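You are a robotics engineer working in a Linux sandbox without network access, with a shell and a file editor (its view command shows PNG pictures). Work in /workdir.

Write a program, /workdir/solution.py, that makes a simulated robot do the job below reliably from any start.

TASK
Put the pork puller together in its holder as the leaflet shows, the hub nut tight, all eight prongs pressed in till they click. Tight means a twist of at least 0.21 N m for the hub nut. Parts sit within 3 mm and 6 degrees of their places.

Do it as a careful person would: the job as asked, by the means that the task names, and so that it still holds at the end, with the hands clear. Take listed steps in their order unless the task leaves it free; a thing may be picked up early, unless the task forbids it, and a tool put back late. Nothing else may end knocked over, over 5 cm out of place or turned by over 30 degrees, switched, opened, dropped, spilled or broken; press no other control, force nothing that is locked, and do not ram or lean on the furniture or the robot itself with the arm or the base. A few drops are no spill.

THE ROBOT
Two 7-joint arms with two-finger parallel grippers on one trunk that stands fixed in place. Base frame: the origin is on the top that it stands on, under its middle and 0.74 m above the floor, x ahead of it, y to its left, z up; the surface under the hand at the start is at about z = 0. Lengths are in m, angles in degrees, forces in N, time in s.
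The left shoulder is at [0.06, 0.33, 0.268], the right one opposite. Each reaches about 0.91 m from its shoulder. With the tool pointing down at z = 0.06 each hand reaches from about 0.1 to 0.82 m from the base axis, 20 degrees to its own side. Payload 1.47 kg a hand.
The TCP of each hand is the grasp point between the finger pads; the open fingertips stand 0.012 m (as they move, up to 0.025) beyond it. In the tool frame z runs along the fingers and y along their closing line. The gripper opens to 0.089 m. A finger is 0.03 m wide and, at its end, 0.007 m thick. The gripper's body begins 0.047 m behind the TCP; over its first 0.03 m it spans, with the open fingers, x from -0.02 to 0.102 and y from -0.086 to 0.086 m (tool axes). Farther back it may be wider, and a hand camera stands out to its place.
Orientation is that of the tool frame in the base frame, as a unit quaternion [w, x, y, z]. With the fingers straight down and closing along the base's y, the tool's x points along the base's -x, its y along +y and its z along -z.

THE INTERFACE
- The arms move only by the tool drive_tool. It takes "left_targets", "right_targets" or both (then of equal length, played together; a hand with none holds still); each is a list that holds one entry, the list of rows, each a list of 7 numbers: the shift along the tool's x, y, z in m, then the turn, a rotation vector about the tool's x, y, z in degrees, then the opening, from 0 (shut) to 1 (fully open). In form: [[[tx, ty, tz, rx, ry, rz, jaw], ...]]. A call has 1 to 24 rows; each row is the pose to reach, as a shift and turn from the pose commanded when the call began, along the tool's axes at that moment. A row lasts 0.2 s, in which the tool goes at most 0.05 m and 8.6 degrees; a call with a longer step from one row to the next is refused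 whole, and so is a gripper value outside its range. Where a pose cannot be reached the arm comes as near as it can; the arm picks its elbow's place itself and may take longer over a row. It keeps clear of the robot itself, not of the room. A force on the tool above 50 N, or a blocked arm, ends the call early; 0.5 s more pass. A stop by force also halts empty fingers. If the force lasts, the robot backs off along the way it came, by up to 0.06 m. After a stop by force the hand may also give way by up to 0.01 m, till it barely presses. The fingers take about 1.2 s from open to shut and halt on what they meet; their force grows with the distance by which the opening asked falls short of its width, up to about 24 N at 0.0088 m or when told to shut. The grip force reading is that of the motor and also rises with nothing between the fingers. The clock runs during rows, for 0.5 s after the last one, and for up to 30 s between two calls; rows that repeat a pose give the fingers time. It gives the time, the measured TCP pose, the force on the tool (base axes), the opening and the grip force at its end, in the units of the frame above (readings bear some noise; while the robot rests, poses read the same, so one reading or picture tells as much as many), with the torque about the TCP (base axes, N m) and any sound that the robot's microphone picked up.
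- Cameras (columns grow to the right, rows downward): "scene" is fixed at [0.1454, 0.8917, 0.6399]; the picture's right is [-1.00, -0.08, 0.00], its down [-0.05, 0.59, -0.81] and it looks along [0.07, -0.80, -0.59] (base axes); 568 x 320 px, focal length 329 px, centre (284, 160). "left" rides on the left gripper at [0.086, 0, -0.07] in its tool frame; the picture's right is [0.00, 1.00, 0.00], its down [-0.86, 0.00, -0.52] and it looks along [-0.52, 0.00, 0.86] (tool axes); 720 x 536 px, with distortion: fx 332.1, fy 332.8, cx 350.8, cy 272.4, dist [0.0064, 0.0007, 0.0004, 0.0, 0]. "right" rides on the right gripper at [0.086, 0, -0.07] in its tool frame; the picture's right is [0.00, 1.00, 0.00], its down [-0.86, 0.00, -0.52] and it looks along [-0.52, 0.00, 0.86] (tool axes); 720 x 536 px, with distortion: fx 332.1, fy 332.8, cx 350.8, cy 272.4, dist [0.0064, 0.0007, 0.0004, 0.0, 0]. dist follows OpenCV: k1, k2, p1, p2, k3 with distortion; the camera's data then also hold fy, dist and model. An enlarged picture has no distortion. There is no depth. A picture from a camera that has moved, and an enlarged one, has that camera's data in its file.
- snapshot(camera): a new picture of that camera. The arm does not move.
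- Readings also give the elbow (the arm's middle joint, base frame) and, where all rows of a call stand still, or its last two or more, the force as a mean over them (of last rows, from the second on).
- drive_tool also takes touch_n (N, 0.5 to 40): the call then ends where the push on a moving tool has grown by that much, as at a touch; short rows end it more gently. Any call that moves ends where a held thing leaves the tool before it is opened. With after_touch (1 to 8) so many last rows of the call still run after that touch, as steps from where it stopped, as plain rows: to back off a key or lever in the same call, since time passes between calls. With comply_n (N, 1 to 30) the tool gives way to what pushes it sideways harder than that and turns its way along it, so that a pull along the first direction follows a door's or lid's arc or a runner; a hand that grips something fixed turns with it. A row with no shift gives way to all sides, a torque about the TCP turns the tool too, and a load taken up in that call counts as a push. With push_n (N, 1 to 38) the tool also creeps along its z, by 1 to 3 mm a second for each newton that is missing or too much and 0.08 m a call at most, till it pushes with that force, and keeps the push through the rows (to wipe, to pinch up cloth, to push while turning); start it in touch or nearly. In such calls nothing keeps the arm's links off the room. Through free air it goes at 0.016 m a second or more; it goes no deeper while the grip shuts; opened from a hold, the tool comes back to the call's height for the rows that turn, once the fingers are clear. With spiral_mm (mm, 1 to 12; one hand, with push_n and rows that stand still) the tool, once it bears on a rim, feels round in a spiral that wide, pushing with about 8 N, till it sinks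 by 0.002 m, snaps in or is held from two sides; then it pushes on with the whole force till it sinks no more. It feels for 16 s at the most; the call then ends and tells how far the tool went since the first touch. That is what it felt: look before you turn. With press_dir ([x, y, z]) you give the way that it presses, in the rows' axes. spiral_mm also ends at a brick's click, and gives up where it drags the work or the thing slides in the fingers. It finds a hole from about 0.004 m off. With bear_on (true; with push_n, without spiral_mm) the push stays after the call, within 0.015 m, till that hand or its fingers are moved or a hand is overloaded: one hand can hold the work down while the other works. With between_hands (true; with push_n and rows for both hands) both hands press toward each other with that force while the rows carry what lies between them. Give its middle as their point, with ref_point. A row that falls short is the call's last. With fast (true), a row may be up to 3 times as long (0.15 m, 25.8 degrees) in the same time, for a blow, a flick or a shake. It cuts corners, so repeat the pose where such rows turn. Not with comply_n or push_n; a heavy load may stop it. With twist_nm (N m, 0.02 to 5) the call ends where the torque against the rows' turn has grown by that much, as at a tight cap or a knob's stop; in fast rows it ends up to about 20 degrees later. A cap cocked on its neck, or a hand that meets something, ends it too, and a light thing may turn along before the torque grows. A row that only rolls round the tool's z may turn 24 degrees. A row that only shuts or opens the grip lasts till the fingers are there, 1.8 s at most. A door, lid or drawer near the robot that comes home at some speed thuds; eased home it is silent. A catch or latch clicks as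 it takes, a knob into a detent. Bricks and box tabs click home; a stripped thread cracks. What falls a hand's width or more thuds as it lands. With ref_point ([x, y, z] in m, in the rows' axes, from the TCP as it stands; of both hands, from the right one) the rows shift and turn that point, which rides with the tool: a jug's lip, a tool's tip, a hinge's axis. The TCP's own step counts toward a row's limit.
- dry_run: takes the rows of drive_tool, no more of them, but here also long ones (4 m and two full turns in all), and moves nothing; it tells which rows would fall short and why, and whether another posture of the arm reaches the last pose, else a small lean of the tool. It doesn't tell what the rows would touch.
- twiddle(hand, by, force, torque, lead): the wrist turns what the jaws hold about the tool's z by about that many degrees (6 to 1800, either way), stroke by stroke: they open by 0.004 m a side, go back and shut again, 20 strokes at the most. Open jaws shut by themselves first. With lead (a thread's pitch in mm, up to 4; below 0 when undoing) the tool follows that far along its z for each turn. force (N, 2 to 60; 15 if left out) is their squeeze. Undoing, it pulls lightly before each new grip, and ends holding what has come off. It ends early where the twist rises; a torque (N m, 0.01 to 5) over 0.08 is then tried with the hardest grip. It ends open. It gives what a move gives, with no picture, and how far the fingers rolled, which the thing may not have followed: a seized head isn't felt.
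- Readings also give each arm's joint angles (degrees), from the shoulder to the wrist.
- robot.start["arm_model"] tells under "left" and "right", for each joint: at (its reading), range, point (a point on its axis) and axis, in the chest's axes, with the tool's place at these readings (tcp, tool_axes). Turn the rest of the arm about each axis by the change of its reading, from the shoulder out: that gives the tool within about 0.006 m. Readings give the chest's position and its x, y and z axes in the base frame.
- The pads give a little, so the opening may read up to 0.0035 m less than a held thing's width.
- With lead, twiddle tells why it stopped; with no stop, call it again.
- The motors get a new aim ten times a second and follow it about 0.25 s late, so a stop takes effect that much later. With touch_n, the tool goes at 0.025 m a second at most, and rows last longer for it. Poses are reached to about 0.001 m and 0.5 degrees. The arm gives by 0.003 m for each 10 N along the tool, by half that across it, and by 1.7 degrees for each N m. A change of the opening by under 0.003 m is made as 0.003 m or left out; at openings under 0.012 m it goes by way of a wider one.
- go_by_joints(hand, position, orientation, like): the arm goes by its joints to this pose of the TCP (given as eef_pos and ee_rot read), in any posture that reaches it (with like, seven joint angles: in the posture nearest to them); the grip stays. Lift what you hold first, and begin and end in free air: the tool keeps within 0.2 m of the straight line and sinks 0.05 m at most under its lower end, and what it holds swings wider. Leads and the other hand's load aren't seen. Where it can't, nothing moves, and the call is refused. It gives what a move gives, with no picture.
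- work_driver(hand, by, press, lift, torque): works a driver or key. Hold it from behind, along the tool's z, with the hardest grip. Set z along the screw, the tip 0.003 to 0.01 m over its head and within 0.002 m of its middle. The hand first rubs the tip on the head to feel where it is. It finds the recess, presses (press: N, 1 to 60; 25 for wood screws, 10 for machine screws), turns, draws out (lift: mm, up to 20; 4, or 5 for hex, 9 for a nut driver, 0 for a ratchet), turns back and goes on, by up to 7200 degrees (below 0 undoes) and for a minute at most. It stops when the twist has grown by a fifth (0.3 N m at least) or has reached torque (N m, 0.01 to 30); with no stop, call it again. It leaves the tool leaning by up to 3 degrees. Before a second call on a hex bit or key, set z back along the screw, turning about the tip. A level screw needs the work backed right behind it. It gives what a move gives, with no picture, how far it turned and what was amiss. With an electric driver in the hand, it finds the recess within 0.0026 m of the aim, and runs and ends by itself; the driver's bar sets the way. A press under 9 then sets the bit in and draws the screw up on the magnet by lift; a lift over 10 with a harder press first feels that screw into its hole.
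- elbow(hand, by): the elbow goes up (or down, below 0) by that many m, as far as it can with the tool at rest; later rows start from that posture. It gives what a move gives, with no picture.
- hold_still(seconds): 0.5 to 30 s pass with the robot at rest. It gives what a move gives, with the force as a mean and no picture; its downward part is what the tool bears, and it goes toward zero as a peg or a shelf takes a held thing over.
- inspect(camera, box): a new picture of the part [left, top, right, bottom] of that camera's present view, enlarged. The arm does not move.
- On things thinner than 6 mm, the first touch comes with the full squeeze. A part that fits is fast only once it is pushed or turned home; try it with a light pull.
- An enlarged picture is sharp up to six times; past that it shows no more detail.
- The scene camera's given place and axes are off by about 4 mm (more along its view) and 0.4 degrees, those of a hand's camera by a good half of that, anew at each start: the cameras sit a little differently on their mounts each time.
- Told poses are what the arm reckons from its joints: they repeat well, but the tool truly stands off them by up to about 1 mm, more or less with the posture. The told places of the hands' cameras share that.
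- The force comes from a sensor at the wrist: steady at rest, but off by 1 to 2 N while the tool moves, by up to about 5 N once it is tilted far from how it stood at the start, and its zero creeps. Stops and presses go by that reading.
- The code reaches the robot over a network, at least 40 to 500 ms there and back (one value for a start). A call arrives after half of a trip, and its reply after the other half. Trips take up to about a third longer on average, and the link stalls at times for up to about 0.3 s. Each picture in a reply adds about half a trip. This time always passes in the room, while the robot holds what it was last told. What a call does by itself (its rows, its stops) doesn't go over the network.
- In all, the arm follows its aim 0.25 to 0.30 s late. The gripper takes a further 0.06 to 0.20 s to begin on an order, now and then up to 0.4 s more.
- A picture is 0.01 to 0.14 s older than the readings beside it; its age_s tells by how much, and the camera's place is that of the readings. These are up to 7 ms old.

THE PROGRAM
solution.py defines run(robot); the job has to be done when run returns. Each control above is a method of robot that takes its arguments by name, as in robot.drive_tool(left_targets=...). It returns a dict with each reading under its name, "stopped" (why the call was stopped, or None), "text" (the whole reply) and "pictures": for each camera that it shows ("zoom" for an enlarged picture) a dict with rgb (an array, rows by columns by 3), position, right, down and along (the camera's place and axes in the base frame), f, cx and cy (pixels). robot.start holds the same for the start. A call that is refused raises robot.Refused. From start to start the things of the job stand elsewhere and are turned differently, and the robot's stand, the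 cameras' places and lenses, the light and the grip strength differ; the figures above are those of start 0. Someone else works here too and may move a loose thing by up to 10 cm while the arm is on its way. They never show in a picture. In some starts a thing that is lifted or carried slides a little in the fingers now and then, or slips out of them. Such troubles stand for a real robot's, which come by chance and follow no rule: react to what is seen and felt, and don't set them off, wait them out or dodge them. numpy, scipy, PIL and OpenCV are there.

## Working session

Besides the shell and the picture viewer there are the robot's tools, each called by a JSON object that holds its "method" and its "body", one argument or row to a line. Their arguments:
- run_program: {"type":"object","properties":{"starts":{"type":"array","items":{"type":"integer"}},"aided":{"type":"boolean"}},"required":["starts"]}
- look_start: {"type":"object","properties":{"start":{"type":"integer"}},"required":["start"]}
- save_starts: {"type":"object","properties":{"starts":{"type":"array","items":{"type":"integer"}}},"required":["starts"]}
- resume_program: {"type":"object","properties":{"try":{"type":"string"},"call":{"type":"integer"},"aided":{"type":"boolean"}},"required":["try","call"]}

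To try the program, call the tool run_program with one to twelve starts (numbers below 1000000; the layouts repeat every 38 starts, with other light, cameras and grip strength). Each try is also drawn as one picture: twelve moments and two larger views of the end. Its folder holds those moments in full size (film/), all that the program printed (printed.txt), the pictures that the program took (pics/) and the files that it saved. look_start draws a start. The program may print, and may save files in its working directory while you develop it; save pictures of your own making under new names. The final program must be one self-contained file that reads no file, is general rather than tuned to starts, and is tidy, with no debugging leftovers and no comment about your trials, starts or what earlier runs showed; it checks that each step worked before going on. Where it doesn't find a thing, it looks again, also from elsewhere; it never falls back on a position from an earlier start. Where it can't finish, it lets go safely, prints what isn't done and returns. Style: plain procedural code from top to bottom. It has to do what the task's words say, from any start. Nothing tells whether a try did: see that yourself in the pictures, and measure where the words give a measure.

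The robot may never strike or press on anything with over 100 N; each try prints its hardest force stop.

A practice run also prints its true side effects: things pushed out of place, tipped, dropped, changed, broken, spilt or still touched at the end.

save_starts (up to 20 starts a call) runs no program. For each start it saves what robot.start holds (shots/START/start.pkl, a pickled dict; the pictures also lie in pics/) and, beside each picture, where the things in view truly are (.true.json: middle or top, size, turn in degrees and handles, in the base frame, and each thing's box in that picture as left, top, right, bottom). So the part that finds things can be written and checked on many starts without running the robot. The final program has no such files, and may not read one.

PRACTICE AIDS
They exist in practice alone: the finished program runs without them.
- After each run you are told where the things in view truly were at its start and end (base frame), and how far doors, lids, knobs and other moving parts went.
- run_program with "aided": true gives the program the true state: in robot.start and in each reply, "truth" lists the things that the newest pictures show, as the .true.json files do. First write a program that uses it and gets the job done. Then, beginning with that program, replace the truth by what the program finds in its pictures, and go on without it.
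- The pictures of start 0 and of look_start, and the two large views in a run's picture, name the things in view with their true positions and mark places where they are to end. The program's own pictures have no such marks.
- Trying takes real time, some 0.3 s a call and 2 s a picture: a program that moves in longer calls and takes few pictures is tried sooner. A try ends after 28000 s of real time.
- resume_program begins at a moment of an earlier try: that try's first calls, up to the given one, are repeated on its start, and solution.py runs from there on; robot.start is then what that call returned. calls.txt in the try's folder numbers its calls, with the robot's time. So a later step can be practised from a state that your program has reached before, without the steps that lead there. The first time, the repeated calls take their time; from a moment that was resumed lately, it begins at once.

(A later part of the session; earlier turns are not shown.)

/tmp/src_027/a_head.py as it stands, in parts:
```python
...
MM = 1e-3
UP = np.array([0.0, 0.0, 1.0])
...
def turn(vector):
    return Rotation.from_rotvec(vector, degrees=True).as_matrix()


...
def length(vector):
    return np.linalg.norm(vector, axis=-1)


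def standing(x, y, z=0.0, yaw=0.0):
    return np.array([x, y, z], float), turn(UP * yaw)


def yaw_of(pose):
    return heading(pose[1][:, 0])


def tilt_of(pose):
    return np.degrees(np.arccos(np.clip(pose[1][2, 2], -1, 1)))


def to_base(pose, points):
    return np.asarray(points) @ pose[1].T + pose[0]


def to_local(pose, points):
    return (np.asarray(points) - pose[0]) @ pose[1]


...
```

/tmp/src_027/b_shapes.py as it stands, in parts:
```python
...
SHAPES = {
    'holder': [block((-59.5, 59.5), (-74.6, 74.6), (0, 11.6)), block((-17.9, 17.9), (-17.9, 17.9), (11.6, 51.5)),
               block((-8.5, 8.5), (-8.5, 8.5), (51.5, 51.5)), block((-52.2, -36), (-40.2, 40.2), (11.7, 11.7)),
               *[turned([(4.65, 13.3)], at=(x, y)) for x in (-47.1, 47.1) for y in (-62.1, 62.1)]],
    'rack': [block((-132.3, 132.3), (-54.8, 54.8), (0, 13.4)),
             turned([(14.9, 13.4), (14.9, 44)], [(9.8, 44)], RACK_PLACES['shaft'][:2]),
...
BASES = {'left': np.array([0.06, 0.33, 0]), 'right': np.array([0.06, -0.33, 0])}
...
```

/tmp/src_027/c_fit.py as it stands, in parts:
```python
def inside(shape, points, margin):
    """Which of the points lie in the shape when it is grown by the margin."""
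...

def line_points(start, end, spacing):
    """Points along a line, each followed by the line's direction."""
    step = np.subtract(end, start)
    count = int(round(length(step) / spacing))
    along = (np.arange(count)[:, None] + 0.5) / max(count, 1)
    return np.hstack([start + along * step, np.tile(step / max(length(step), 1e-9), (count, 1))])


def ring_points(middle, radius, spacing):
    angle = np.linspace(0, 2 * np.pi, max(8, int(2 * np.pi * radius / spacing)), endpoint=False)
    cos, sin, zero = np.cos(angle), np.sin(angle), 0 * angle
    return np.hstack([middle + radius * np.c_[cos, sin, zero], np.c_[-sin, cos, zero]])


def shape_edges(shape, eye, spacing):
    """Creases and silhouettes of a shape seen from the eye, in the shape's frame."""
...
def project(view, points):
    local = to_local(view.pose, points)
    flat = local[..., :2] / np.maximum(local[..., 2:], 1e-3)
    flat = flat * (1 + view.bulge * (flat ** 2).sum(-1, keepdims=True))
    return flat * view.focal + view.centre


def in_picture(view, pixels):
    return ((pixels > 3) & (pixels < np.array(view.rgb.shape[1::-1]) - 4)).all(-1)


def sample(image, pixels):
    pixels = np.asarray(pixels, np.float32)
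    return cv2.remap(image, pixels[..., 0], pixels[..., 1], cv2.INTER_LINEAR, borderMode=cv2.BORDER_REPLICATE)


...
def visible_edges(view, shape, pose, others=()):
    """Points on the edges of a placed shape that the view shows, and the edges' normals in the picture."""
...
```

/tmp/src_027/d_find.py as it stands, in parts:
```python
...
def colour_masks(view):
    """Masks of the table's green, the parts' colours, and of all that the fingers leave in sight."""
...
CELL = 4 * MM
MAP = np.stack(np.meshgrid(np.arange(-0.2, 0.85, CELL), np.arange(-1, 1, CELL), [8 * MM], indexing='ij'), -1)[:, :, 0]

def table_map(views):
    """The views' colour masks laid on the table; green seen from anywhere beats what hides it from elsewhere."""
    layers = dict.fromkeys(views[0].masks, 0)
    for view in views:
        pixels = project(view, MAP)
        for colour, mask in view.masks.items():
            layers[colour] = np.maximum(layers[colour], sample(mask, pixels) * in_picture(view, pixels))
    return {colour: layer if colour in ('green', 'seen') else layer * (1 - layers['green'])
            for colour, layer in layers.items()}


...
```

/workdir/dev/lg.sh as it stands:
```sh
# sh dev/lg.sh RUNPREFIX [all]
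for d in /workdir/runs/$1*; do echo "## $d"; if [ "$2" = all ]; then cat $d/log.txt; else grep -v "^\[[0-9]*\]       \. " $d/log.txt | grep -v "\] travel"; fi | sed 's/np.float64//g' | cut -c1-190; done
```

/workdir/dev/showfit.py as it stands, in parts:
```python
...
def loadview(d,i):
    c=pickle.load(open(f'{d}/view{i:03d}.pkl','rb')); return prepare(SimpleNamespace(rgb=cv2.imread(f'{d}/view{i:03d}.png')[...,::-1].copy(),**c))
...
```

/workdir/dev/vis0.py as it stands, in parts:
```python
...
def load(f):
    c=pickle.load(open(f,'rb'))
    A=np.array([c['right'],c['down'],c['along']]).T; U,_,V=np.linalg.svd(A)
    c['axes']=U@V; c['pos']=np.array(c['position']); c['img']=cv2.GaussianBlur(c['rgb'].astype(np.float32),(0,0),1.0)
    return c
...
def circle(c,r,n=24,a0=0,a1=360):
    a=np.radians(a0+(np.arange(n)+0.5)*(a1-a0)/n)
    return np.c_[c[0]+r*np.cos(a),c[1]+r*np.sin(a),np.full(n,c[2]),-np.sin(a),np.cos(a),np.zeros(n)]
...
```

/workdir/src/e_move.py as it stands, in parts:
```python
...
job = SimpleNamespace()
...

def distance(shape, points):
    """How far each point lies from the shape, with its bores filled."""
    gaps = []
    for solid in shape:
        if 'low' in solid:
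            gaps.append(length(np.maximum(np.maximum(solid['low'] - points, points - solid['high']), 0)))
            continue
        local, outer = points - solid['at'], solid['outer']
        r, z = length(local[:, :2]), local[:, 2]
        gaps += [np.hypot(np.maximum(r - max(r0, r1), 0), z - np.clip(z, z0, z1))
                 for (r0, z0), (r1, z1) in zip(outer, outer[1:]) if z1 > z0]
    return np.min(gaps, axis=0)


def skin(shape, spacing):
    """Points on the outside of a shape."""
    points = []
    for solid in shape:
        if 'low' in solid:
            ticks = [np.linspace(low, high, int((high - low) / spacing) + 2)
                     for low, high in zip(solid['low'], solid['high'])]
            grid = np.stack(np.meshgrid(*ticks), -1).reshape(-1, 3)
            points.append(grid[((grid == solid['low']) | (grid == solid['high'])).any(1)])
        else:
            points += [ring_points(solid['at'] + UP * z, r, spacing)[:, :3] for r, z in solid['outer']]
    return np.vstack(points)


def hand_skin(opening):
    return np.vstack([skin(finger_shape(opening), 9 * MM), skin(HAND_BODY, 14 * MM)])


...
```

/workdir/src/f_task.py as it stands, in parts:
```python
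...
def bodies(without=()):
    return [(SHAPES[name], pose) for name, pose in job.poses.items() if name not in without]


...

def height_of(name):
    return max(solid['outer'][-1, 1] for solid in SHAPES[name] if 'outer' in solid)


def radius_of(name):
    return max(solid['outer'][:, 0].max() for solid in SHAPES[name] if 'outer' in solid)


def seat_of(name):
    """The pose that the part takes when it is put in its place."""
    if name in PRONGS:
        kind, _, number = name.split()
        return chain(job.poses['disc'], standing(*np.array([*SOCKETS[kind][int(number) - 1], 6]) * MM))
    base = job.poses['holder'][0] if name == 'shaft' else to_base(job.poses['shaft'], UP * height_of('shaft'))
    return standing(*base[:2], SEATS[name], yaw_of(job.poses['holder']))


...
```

View /workdir/dev/m0.png

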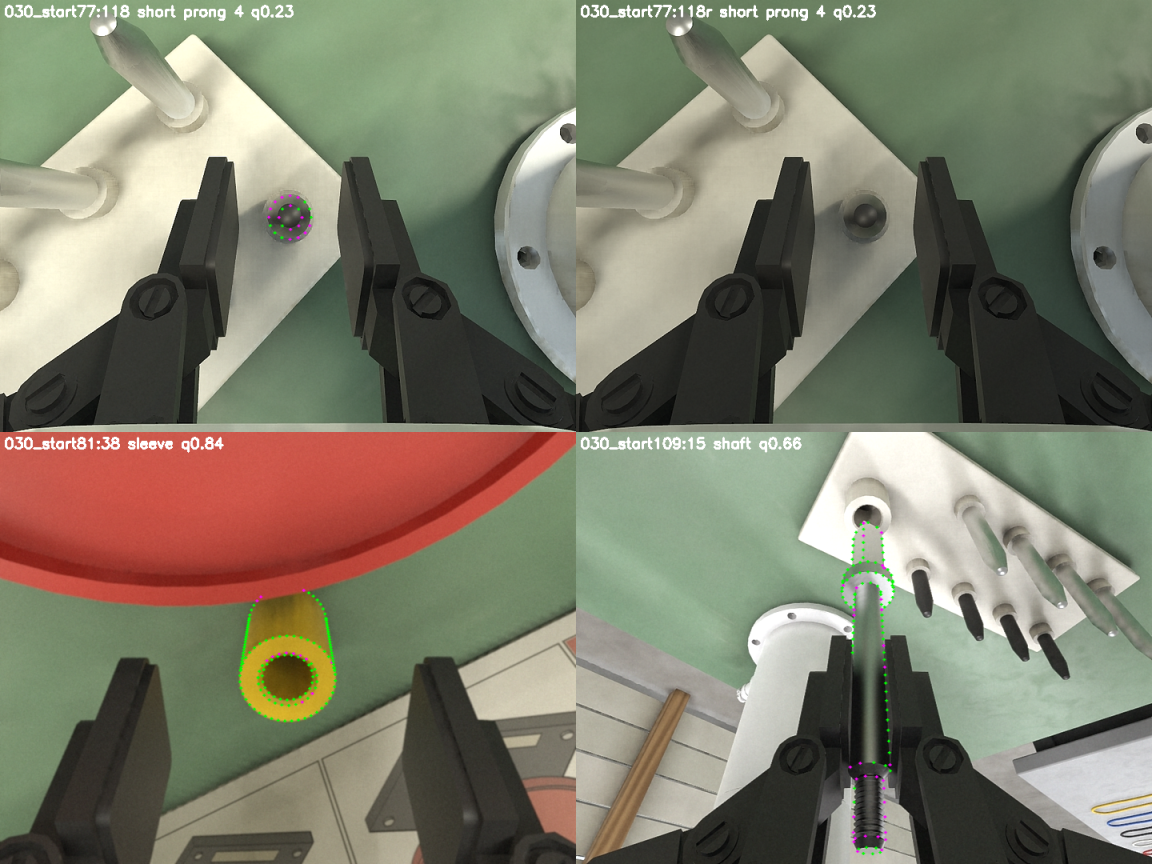

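```bash
cd /workdir; cp -r src /tmp/src_030
python3 - <<'EOF'
p='src/e_move.py'; s=open(p).read()
a=s.index('def distance(shape, points):'); b=s.index('def hand_skin(')
moved=s[a:b]; s=s[:a]+s[b:]; open(p,'w').write(s)
moved=moved.replace('''        else:
            points += [ring_points(solid['at'] + UP * z, r, spacing)[:, :3] for r, z in solid['outer']]
''','''            continue
        profile = np.vstack([solid['outer'][0] * [0, 1], solid['outer']])
        rings = [ring for first, second in zip(profile, profile[1:])
                 for ring in np.linspace(first, second, int(length(second - first) / spacing) + 2)[1:]]
        points += [ring_points(solid['at'] + UP * z, r, spacing)[:, :3] for r, z in rings]
''')
p='src/c_fit.py'; s=open(p).read()
s=s.replace("def line_points(", moved+'''def height_of(name):
    return max(solid['outer'][-1, 1] for solid in SHAPES[name] if 'outer' in solid)


def radius_of(name):
    return max(solid['outer'][:, 0].max() for solid in SHAPES[name] if 'outer' in solid)


def ends_of(name, pose):
    return to_base(pose, [0 * UP, height_of(name) * UP])


def line_points(''') if 'def line_points(' in s else s
open(p,'w').write(s)
p='src/b_shapes.py'; t=open(p).read()
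print('line_points in b:', 'def line_points(' in t, ' in c:', 'def line_points(' in s)
p='src/f_task.py'; s=open(p).read()
a=s.index('def height_of(name):'); b=s.index('def seat_of(name):'); s=s[:a]+s[b:]; open(p,'w').write(s)
p='src/a_head.py'; s=open(p).read()
s=s.replace('''def standing(''','''def unit(vector):
    return vector / np.maximum(length(vector), 1e-9)[..., None]


def standing(''',1); open(p,'w').write(s)
p='src/d_find.py'; s=open(p).read()
s=s.replace('''def table_map(views):
    """The views' colour masks laid on the table; green seen from anywhere beats what hides it from elsewhere."""
    layers = dict.fromkeys(views[0].masks, 0)
    for view in views:
        pixels = project(view, MAP)''','''def table_map(views, height=0.0):
    """The views' colour masks laid on the table; green seen from anywhere beats what hides it from elsewhere."""
    layers = dict.fromkeys(views[0].masks, 0)
    for view in views:
        pixels = project(view, MAP + UP * height)''')
s+='''
# ---------------------------------------------------------------- finding a part that has fallen

COLOURS = {'guard': 'red', 'sleeve': 'yellow', 'nut': 'yellow'}


def ground_heights(others):
    """How high the uppermost thing reaches over each cell of the map."""
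    heights, levels = np.zeros(MAP.shape[:2]), np.arange(0.5, 220, 1.5) * MM
    for shape, pose in others:
        near = length((MAP - pose[0])[..., :2]) < 0.15
        columns = (MAP[near] * [1, 1, 0])[:, None] + levels[:, None] * UP
        heights[near] = np.maximum(heights[near], (inside(shape, to_local(pose, columns), 0) * levels).max(1))
    return heights


def covered_cells(views, leaflet):
    """The cells of the table that something covers, other than the leaflet and the robot."""
    greens = [table_map(views, height)['green'] > 0.5 for height in (0, 0.015, 0.03)]
    _, labels, sizes, _ = cv2.connectedComponentsWithStats(greens[0].astype(np.uint8))
    table = (labels == 1 + sizes[1:, -1].argmax()).astype(np.uint8)
    cv2.fillConvexPoly(table, cv2.convexHull(cv2.findNonZero(table)), 1)
    covered = cv2.dilate(np.uint8(~np.all(greens, axis=0)), np.ones((3, 3))) & cv2.erode(table, np.ones((7, 7))) > 0
    beside = to_local(standing(*leaflet[0], yaw_of(leaflet)), MAP)
    covered &= (beside[..., 1] < 0) | (abs(beside[..., 0]) > 0.22)
    for base in (*BASES.values(), 0):
        covered &= length(MAP - base) > 0.07
    return np.argwhere(covered & (MAP[..., 0] > -0.02) & (MAP[..., 0] < 0.7) & (abs(MAP[..., 1]) < 0.9))


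def attitudes(name):
    """Sets of turns from upright; of each set, the part rests in the one that brings its middle lowest."""
    def tipped(tilt, azimuth):
        return turn(UP * azimuth) @ turn([0, tilt, 0])

    if name in ('guard', 'disc'):
        return [[np.eye(3)] + [tipped(tilt, azimuth) for tilt in range(5, 46, 5) for azimuth in range(0, 360, 15)]]
    span, step = (25, 15) if name in COLOURS else (70, 5 if name == 'shaft' else 10)
    return [[np.eye(3)]] + [[tipped(tilt, azimuth) for tilt in range(90 - span, 91 + span, 5)] for azimuth in range(0, 360, step)]


def resting_poses(points, turns, cells, ground):
    """Lets a part, given by points about its middle, down on each of the cells; returns its middles and axes."""
    heights, strides = [], [ground.shape[1], 1]
    for axes in turns:
        placed = points @ axes.T
        placed = placed[np.argsort(placed[:, 2])]
        underside = placed[np.unique(np.round(placed[:, :2] / (2.5 * CELL)), axis=0, return_index=True)[1]]
        steps = np.round(underside[:, :2] / CELL).astype(int) @ strides
        heights.append((ground.ravel()[(cells @ strides)[:, None] + steps] - underside[:, 2]).max(1))
    return np.c_[MAP[tuple(cells.T)][:, :2], np.min(heights, axis=0)], np.array(turns)[np.argmin(heights, axis=0)]


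def strange_edges(view, others):
    """The view's field of edges, blurred, less those that belong to known things."""
    known = np.zeros(view.rgb.shape[:2], np.uint8)
    for shape, pose in others:
        for pixel in project(view, visible_edges(view, shape, pose, others)[0]):
            cv2.circle(known, np.round(pixel).astype(int), 3, 1, -1)
    return cv2.GaussianBlur(view.field * (view.masks['seen'] * (1 - known))[..., None], (0, 0), 1.0)


def outline_support(view, field, colour, edges, middles, axes):
    """How well the view bears out a round part at each of the poses, and whether it has that place in sight."""
    pixels = project(view, middles)
    sighted = (sample(view.masks['seen'], pixels[None])[0] > 0.5) & in_picture(view, pixels)
    support = np.zeros(len(middles))
    if sighted.any():
        middles, along = middles[sighted, None], axes[sighted, :, 2]
        across = unit(np.cross(along, view.pose[0] - middles[:, 0]))
        frames = np.stack([np.cross(across, along), across, along], 1)
        points = middles + edges[:, :3] @ frames
        pixels = project(view, points)
        x, y = np.moveaxis(unit(project(view, points + edges[:, 3:] * MM @ frames) - pixels), -1, 0)
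        met = (sample(field, pixels) * np.dstack([y * y - x * x, -2 * x * y])).sum(2).mean(1)
        tinted = sample(view.masks[colour], project(view, middles + edges[::3, :3] * [0.6, 0.6, 0.9] @ frames)).mean(1)
        support[sighted] = met + 0.4 * (tinted - 1)
    return support, sighted


def fallen_poses(name, views, others, leaflet):
    """The few poses, standing, lying or leaning, in which the part would best explain the views."""
    cells, ground, half = covered_cells(views, leaflet), ground_heights(others), UP * height_of(name) / 2
    shape, points = SHAPES[name][:2], skin(SHAPES[name], 7 * MM) - half
    edges = shape_edges([solid for solid in shape if 'outer' in solid and not solid['at'].any()], np.array([9.0, 0, 0]), 3 * MM)
    edges = edges[(abs(edges[:, 5]) > 0.5) | (radius_of(name) > 10 * MM) & (name != 'shaft') | (abs(edges[:, 1]) < 2.5 * MM)]
    edges = edges[::len(edges) // 70 + 1] - np.r_[half, 0, 0, 0]
    fields, found = [strange_edges(view, others) for view in views], []
    for turns in attitudes(name):
        middles, axes = resting_poses(points, turns, cells, ground)
        support, sighted = np.sum([outline_support(view, field, COLOURS.get(name, 'grey'), edges, middles, axes)
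                                   for view, field in zip(views, fields)], axis=0)
        score = support / (sighted + 1)
        found += [(score[k], middles[k], axes[k]) for k in np.argsort(-score)[:40]]
    poses = []
    for score, middle, axes in sorted(found, key=lambda entry: -entry[0]):
        if len(poses) < 8 and all(length(middle - to_base(pose, half)) > 0.02 or abs(axes[:, 2] @ pose[1][:, 2]) < 0.85
                                  for pose in poses):
            poses.append((middle - axes @ half, axes))
            log(f'   lead {score:.2f} {middle / MM} axis {axes[:, 2]}')  #D
    return poses

'''
open(p,'w').write(s)
EOF
grep -n "def line_points\|def skin\|def distance" src/*.py
cat > dev/lost.py <<'EOF'
exec(open('/workdir/dev/showfit.py').read().split("if __name__")[0])
for f in ('e_move','f_task'): exec(open(f'/workdir/src/{f}.py').read())
def log(s): print(s)
def show(p): return f"({p[0][0]*1e3:.1f} {p[0][1]*1e3:.1f} {p[0][2]*1e3:.1f} y{yaw_of(p):.1f} t{tilt_of(p):.1f})"
def case(run,state,first,count=6):
    d=glob.glob(f'/workdir/runs/{run}*')[0]; vars(job).update(pickle.load(open(f'{d}/state{state:02d}.pkl','rb'))[1])
    V=[loadview(d,i) for i in range(first,first+count)]
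    for v in V: v.masks=colour_masks(v)
    return V
EOF
cat > /tmp/t1.py <<'EOF'
exec(open('/workdir/dev/lost.py').read())
for run,state,first,name in (('030_start109',3,21,'shaft'),('027_start36',9,58,'short prong 3'),('030_start81',4,29,'sleeve')):
    V=case(run,state,first); t=time.time(); print(run,name in job.poses,len(covered_cells(V,job.poses['leaflet'])))
    fallen_poses(name,V,bodies(),job.poses['leaflet']); print(time.time()-t)
EOF
python3 /tmp/t1.py
```

```text
line_points in b: False  in c: True
src/c_fit.py:20:def distance(shape, points):
src/c_fit.py:34:def skin(shape, spacing):
src/c_fit.py:63:def line_points(start, end, spacing):
030_start109 False 8692
   lead 0.26 [520.   124.    11.19] axis [-0.09 -0.99 -0.09]
   lead 0.25 [516.    64.    11.19] axis [-0.09 -0.99 -0.09]
   lead 0.24 [512.    24.    11.19] axis [-0.09 -0.99 -0.09]
   lead 0.22 [524.   164.    11.19] axis [-0.09 -0.99 -0.09]
   lead 0.22 [504.   -68.    11.19] axis [-0.09 -0.99 -0.09]
   lead 0.22 [508.   -24.    11.19] axis [ 0.09  0.99 -0.09]
   lead 0.21 [520.   104.    11.19] axis [ 0.09  0.99 -0.09]
   lead 0.21 [512.     4.    11.19] axis [ 0.09  0.99 -0.09]
22.03625226020813
027_start36 False 6951
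   lead 0.16 [ 236.   -560.     38.96] axis [ 0.    0.34 -0.94]
   lead 0.14 [ 228.   -512.     38.96] axis [ 0.    0.34 -0.94]
   lead 0.14 [ 188.  -424.    26.1] axis [0.16 0.93 0.34]
   lead 0.14 [ 236.   -556.     38.29] axis [-0.   -0.42 -0.91]
   lead 0.12 [ 256.   -228.    163.46] axis [-0.3   0.17 -0.94]
   lead 0.12 [ 224.   -504.     37.42] axis [ 0.09 -0.49 -0.87]
   lead 0.12 [ 248.   -604.     38.96] axis [ 0.06  0.34 -0.94]
   lead 0.11 [ 272.   -220.    158.21] axis [-0.12 -0.7  -0.71]
7.895057678222656
030_start81 False 7986
   lead 0.37 [ 356. -232.   18.] axis [0. 0. 1.]
   lead 0.17 [ 356. -232.   12.] axis [0. 1. 0.]
   lead 0.04 [ 360.   -232.     17.43] axis [ 0.47 -0.81  0.34]
   lead 0.02 [ 360.   -236.     17.43] axis [ 0.47 -0.81 -0.34]
   lead 0.01 [  8. 392.  12.] axis [-0.5   0.87  0.  ]
   lead 0.00 [ 364. -232.   12.] axis [1. 0. 0.]
   lead 0.00 [ 348. -216.  101.] axis [0. 0. 1.]
   lead 0.00 [  60. -664.   18.] axis [0. 0. 1.]
8.100173473358154
```

```bash
cd /workdir; cat > /tmp/t2.py <<'EOF'
exec(open('/workdir/dev/lost.py').read())
rows=[]
for run,state,first,pt in (('030_start109',3,21,[.268,-.067,.089]),('027_start36',9,58,[.27,-.27,.147])):
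    V=case(run,state,first); ims=[]
    for v in V:
        c=project(v,np.array([pt]))[0]; im=cv2.getRectSubPix(v.rgb[...,::-1].copy(),(130,130),(float(c[0]),float(c[1]))) if in_picture(v,c) else np.zeros((130,130,3),np.uint8)
        ims.append(cv2.resize(im,None,fx=2,fy=2,interpolation=cv2.INTER_CUBIC))
    rows.append(np.hstack(ims))
    rows.append(np.hstack([cv2.resize(v.rgb[...,::-1],(260,194),interpolation=cv2.INTER_AREA) for v in V]))
cv2.imwrite('/workdir/dev/m0.png',np.vstack(rows))
EOF
python3 /tmp/t2.py
```

```text
(no output)
```

View /workdir/dev/m0.png

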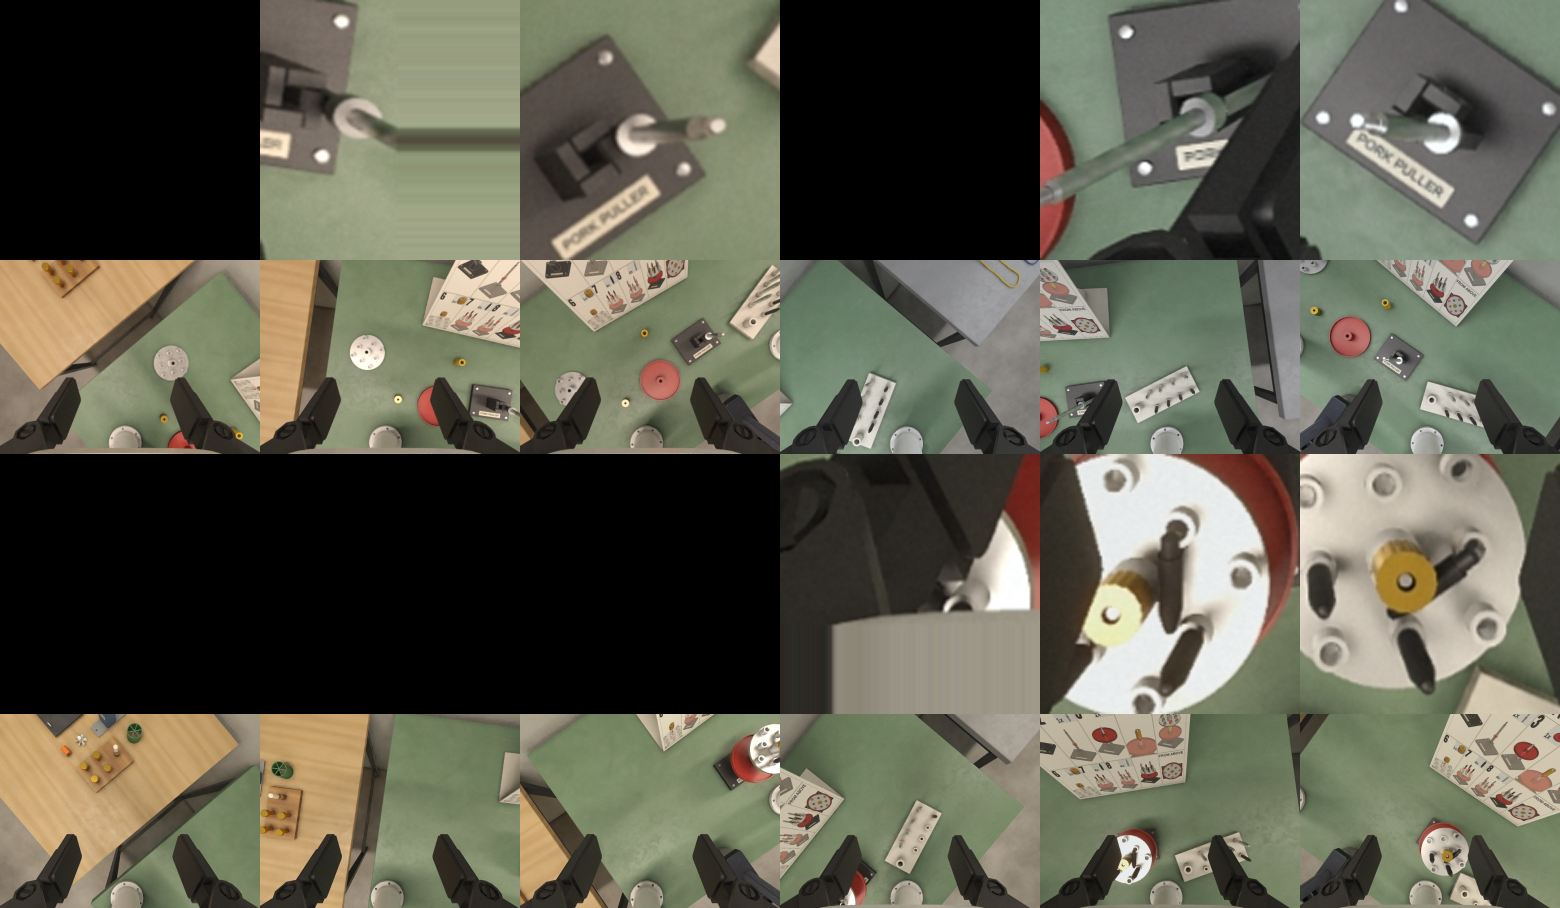

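```bash
cd /workdir; grep -h "calibrate\|find holder" runs/030_start109/log.txt | cut -c1-200; grep -h "find disc\|find sleeve" runs/030_start83/log.txt runs/030_start108/log.txt | cut -c1-120; sh dev/lg.sh 030_start83 | grep -A12 "SETBACK" | cut -c1-150 | head -16; ls runs/030_start109 | grep -v "^fit\|^view\|^state"; ls runs/030_start109/pics | tail -4; python3 - <<'EOF'
import json,glob
for f in sorted(glob.glob('/workdir/runs/030_start109/pics/*.true.json'))[-6:]:
    for t in json.load(open(f))['things']:
        if 'shaft' in t['name']: print(f[-22:],t)
EOF
python3 - <<'EOF'
import cv2,glob
f=sorted(glob.glob('/workdir/runs/030_start109/film/*'))
print(f[-3:])
EOF
```

```text
[27] find holder (271.0 -48.2 0.0 y-0.0 t0.0) q0.76 (271.0 -48.2 0.0 y179.8 t0.0) q0.57
[58] calibrate right [-1.85  0.97  2.4 ] [0.03 0.06 0.11] (269.0 -49.9 0.0 y0.0 t0.0) rms 0.61
[95] calibrate left [1.03 1.69 0.21] [-0.03  0.06  0.03] (270.1 -51.2 0.0 y-0.2 t0.0) rms 0.71
[26] find disc (282.3 436.0 0.0 y12.7 t0.0) q0.58 (282.3 436.0 0.0 y12.7 t0.0) q0.42
[26] find sleeve (321.6 262.4 0.0 y0.0 t0.0) q0.66 (321.6 262.4 0.0 y0.0 t0.0) q0.66
[30] find disc (252.3 524.1 0.0 y-0.8 t0.0) q0.27 (252.4 524.1 0.0 y67.7 t0.0) q0.21
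[30] find sleeve (446.6 375.8 0.0 y0.0 t0.0) q0.74 (446.7 375.8 0.0 y0.0 t0.0) q0.74
[71] find disc (253.2 529.5 0.0 y-0.9 t0.0) q0.49 (253.3 529.5 0.0 y61.3 t0.0) q0.33
[268] find sleeve (417.9 299.1 0.0 y0.0 t0.0) q0.75 (417.9 299.1 0.0 y0.0 t0.0) q0.74
[220] SETBACK the disc slipped out of the fingers
[222] === disc state05 call 153
[222] plans disc ((5.893202988868074), 'left', 0, 45, 315)
[222] plan left 0 45 315 after 2
[226]    fit#57 v35 disc (279.1 432.5 -0.5 y12.9 t0.0) moved [-1.41 -0.36 -0.2 ] q0.66
[230]    fit#58 v36 disc (279.4 432.4 -0.2 y13.0 t0.0) moved [ 0.35 -0.08  0.3 ] q0.72
[235]    truth gripped disc: mine-true [ 0.39  0.39 -0.15] yaw 13.0/13.0 tilt 0.0/0
[236]    fit#59 v37 disc (279.6 432.2 29.9 y13.0 t0.1) moved [ 0.5  -0.27  0.12] q0.72
[236]    fit#60 v37 disc (279.6 432.2 29.9 y13.0 t0.1) moved [ 0.5  -0.28  6.11] q0.72
[236]    fit#61 v37 disc (276.6 431.1 17.1 y15.3 t3.1) moved [-2.49 -1.39  7.34] q0.13
[236]    fit#62 v37 disc (277.6 428.1 3.4 y13.7 t4.2) moved [-1.5  -4.36  7.62] q0.09
[236]    slide [-0.06  0.55  0.12] [ 0.05 -0.06 -0.02] q0.72
[242]    fit#63 v38 disc (222.6 2.0 201.6 y-89.8 t0.2) moved [ 0.61  2.43 -0.08] q0.76
calls.txt
film
film.png
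log.txt
pics
printed.txt
solution.py
304_right.json
304_right.png
306_right.json
306_right.png
['/workdir/runs/030_start109/film/09_295s.png', '/workdir/runs/030_start109/film/10_370s.png', '/workdir/runs/030_start109/film/11_452s.png']
```

```bash
cd /workdir; ls; wc -l src/*.py dev/*
```

```text
dev
pics
runs
shots
solution.py
src
start0
     87 src/a_head.py
     47 src/b_shapes.py
    265 src/c_fit.py
    218 src/d_find.py
    291 src/e_move.py
    621 src/f_task.py
     60 dev/base.py
      3 dev/build.sh
     61 dev/bundle.py
      9 dev/d1.py
     22 dev/d2.py
     30 dev/d3.py
     26 dev/d4.py
     18 dev/d5.py
      8 dev/d6.py
     19 dev/dims.py
     24 dev/holder0.py
     15 dev/holder1.py
      0 dev/holders.json
     17 dev/holders.py
     73 dev/hooks.py
     29 dev/kin.py
      2 dev/lg.sh
     68 dev/lib.py
      9 dev/lost.py
   6289 dev/m0.png
   6876 dev/m1.png
  19269 dev/m2.png
     12 dev/mont.py
     27 dev/plans.py
      1 dev/pr.sh
     27 dev/probe1.py
      8 dev/res.sh
     20 dev/showfit.py
      7 dev/sv.py
     53 dev/vis0.py
     21 dev/x_reach.py
  34632 total
```

```bash
cd /workdir; cat src/a_head.py src/b_shapes.py
```

```text
"""Assembles the pork puller in its holder: shaft, guard, sleeve, disc, nut, short and long prongs.

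The hand cameras find the parts by colour and measure them by fitting the outlines of their shapes.
A pose is a pair (position, axes); shapes are written in mm, everything else is in m and degrees.
"""
from types import SimpleNamespace

import cv2
import numpy as np
from scipy.optimize import least_squares
from scipy.spatial.transform import Rotation

MM = 1e-3
UP = np.array([0.0, 0.0, 1.0])


# ---------------------------------------------------------------- geometry

def turn(vector):
    return Rotation.from_rotvec(vector, degrees=True).as_matrix()


def turn_of(axes):
    return Rotation.from_matrix(axes).as_rotvec(degrees=True)


def wrap(angle, period=360):
    return (angle + period / 2) % period - period / 2


def heading(vector):
    return np.degrees(np.arctan2(vector[1], vector[0]))


def length(vector):
    return np.linalg.norm(vector, axis=-1)


def unit(vector):
    return vector / np.maximum(length(vector), 1e-9)[..., None]


def standing(x, y, z=0.0, yaw=0.0):
    return np.array([x, y, z], float), turn(UP * yaw)


def yaw_of(pose):
    return heading(pose[1][:, 0])


def tilt_of(pose):
    return np.degrees(np.arccos(np.clip(pose[1][2, 2], -1, 1)))


def to_base(pose, points):
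    return np.asarray(points) @ pose[1].T + pose[0]


def to_local(pose, points):
    return (np.asarray(points) - pose[0]) @ pose[1]


def chain(first, second):
    return to_base(first, second[0]), first[1] @ second[1]


def inverse(pose):
    return -pose[0] @ pose[1], pose[1].T


# ---------------------------------------------------------------- shapes

def turned(outer, inner=(), at=(0, 0)):
    """A round solid, given by (radius, height) points of its outside and of its bore."""
    return dict(at=np.array([*at, 0]) * MM, outer=np.array(outer) * MM, inner=np.array(inner).reshape(-1, 2) * MM)


def block(x, y, z):
    low, high = np.array([x, y, z]).T * MM
    return dict(low=low, high=high)


def set_at(shape, place):
    """The shape moved by so many mm."""
    return [{key: value + np.array(place) * MM if key in ('at', 'low', 'high') else value for key, value in solid.items()}
            for solid in shape]


def prong_shape(height):
    return [turned([(3.9, 0), (4.5, 0.6), (4.5, 10), (6, 10), (6, height - 14), (2.9, height - 0.9), (0, height)])]


def around(radius, angle):
    return radius * np.cos(np.radians(angle)), radius * np.sin(np.radians(angle))


SOCKETS = {'short': [around(39, 45 + 90 * k) for k in range(4)], 'long': [around(56, 90 * k) for k in range(4)]}
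RACK_PLACES = {'shaft': (-102.5, 0, 14)}
RACK_PLACES.update({f'{kind} prong {k + 1}': (48.1 * k - 37.4, y, 15)
                    for kind, y in (('short', -30.1), ('long', 30.1)) for k in range(4)})
PRONGS = [name for name in RACK_PLACES if 'prong' in name]
SHAPES = {
    'holder': [block((-59.5, 59.5), (-74.6, 74.6), (0, 11.6)), block((-17.9, 17.9), (-17.9, 17.9), (11.6, 51.5)),
               block((-8.5, 8.5), (-8.5, 8.5), (51.5, 51.5)), block((-52.2, -36), (-40.2, 40.2), (11.7, 11.7)),
               *[turned([(4.65, 13.3)], at=(x, y)) for x in (-47.1, 47.1) for y in (-62.1, 62.1)]],
    'rack': [block((-132.3, 132.3), (-54.8, 54.8), (0, 13.4)),
             turned([(14.9, 13.4), (14.9, 44)], [(9.8, 44)], RACK_PLACES['shaft'][:2]),
             *[turned([(9.4, 13.4), (9.4, 24.6)], at=RACK_PLACES[name][:2]) for name in PRONGS]],
    'leaflet': [block((-210, 210), (0, 0), (0, 320))],
    'shaft': [block((-6, 6), (-6, 6), (1.5, 44.5)),
              turned([(6, 44.5), (6, 50), (12, 50), (12, 58), (6, 58), (6, 137.8), (4, 140.5), (4, 154), (3, 156)])],
    'guard': [turned([(16, 3.3), (16, 22)], [(6.4, 22)]),
              turned([(78, 0), (78, 9.3)], [(6.4, 0), (6.4, 3.3), (75, 3.3), (75, 9.3)])],
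    'sleeve': [turned([(12, 0), (12, 36)], [(7.4, 0), (6.4, 1), (6.4, 35), (7.4, 36)])],
    'disc': [turned([(68, 0), (68, 5), (14, 5), (14, 24)], [(6.4, 0), (6.4, 24)]),
             *[turned([(9, 5), (9, 16)], [(5, 14.5), (5.8, 16)], at) for ring in SOCKETS.values() for at in ring]],
    'nut': [turned([(14, 0), (14, 18)], [(4.3, 0), (4.3, 18)])],
    **{name: prong_shape(56 if 'short' in name else 78) for name in PRONGS},
}
LEAFLET_LEAN = turn([-33, 0, 0])
BASES = {'left': np.array([0.06, 0.33, 0]), 'right': np.array([0.06, -0.33, 0])}


def fingertip(opening):
    """How far the fingertips stand beyond the TCP at this opening."""
    return 0.025 - 0.013 * ((opening - 0.015) / 0.074) ** 2


def finger_shape(opening):
    gap, tip = opening / 2 / MM, fingertip(opening) / MM
    layers = ((16, 7.5, tip - 46, tip), (9, 15, tip - 46, tip - 9), (16, 34, tip - 72, tip - 43))
    return [block((-half, half), sorted((side * gap, side * (gap + thick))), (back, front))
            for side in (-1, 1) for half, thick, back, front in layers]
```

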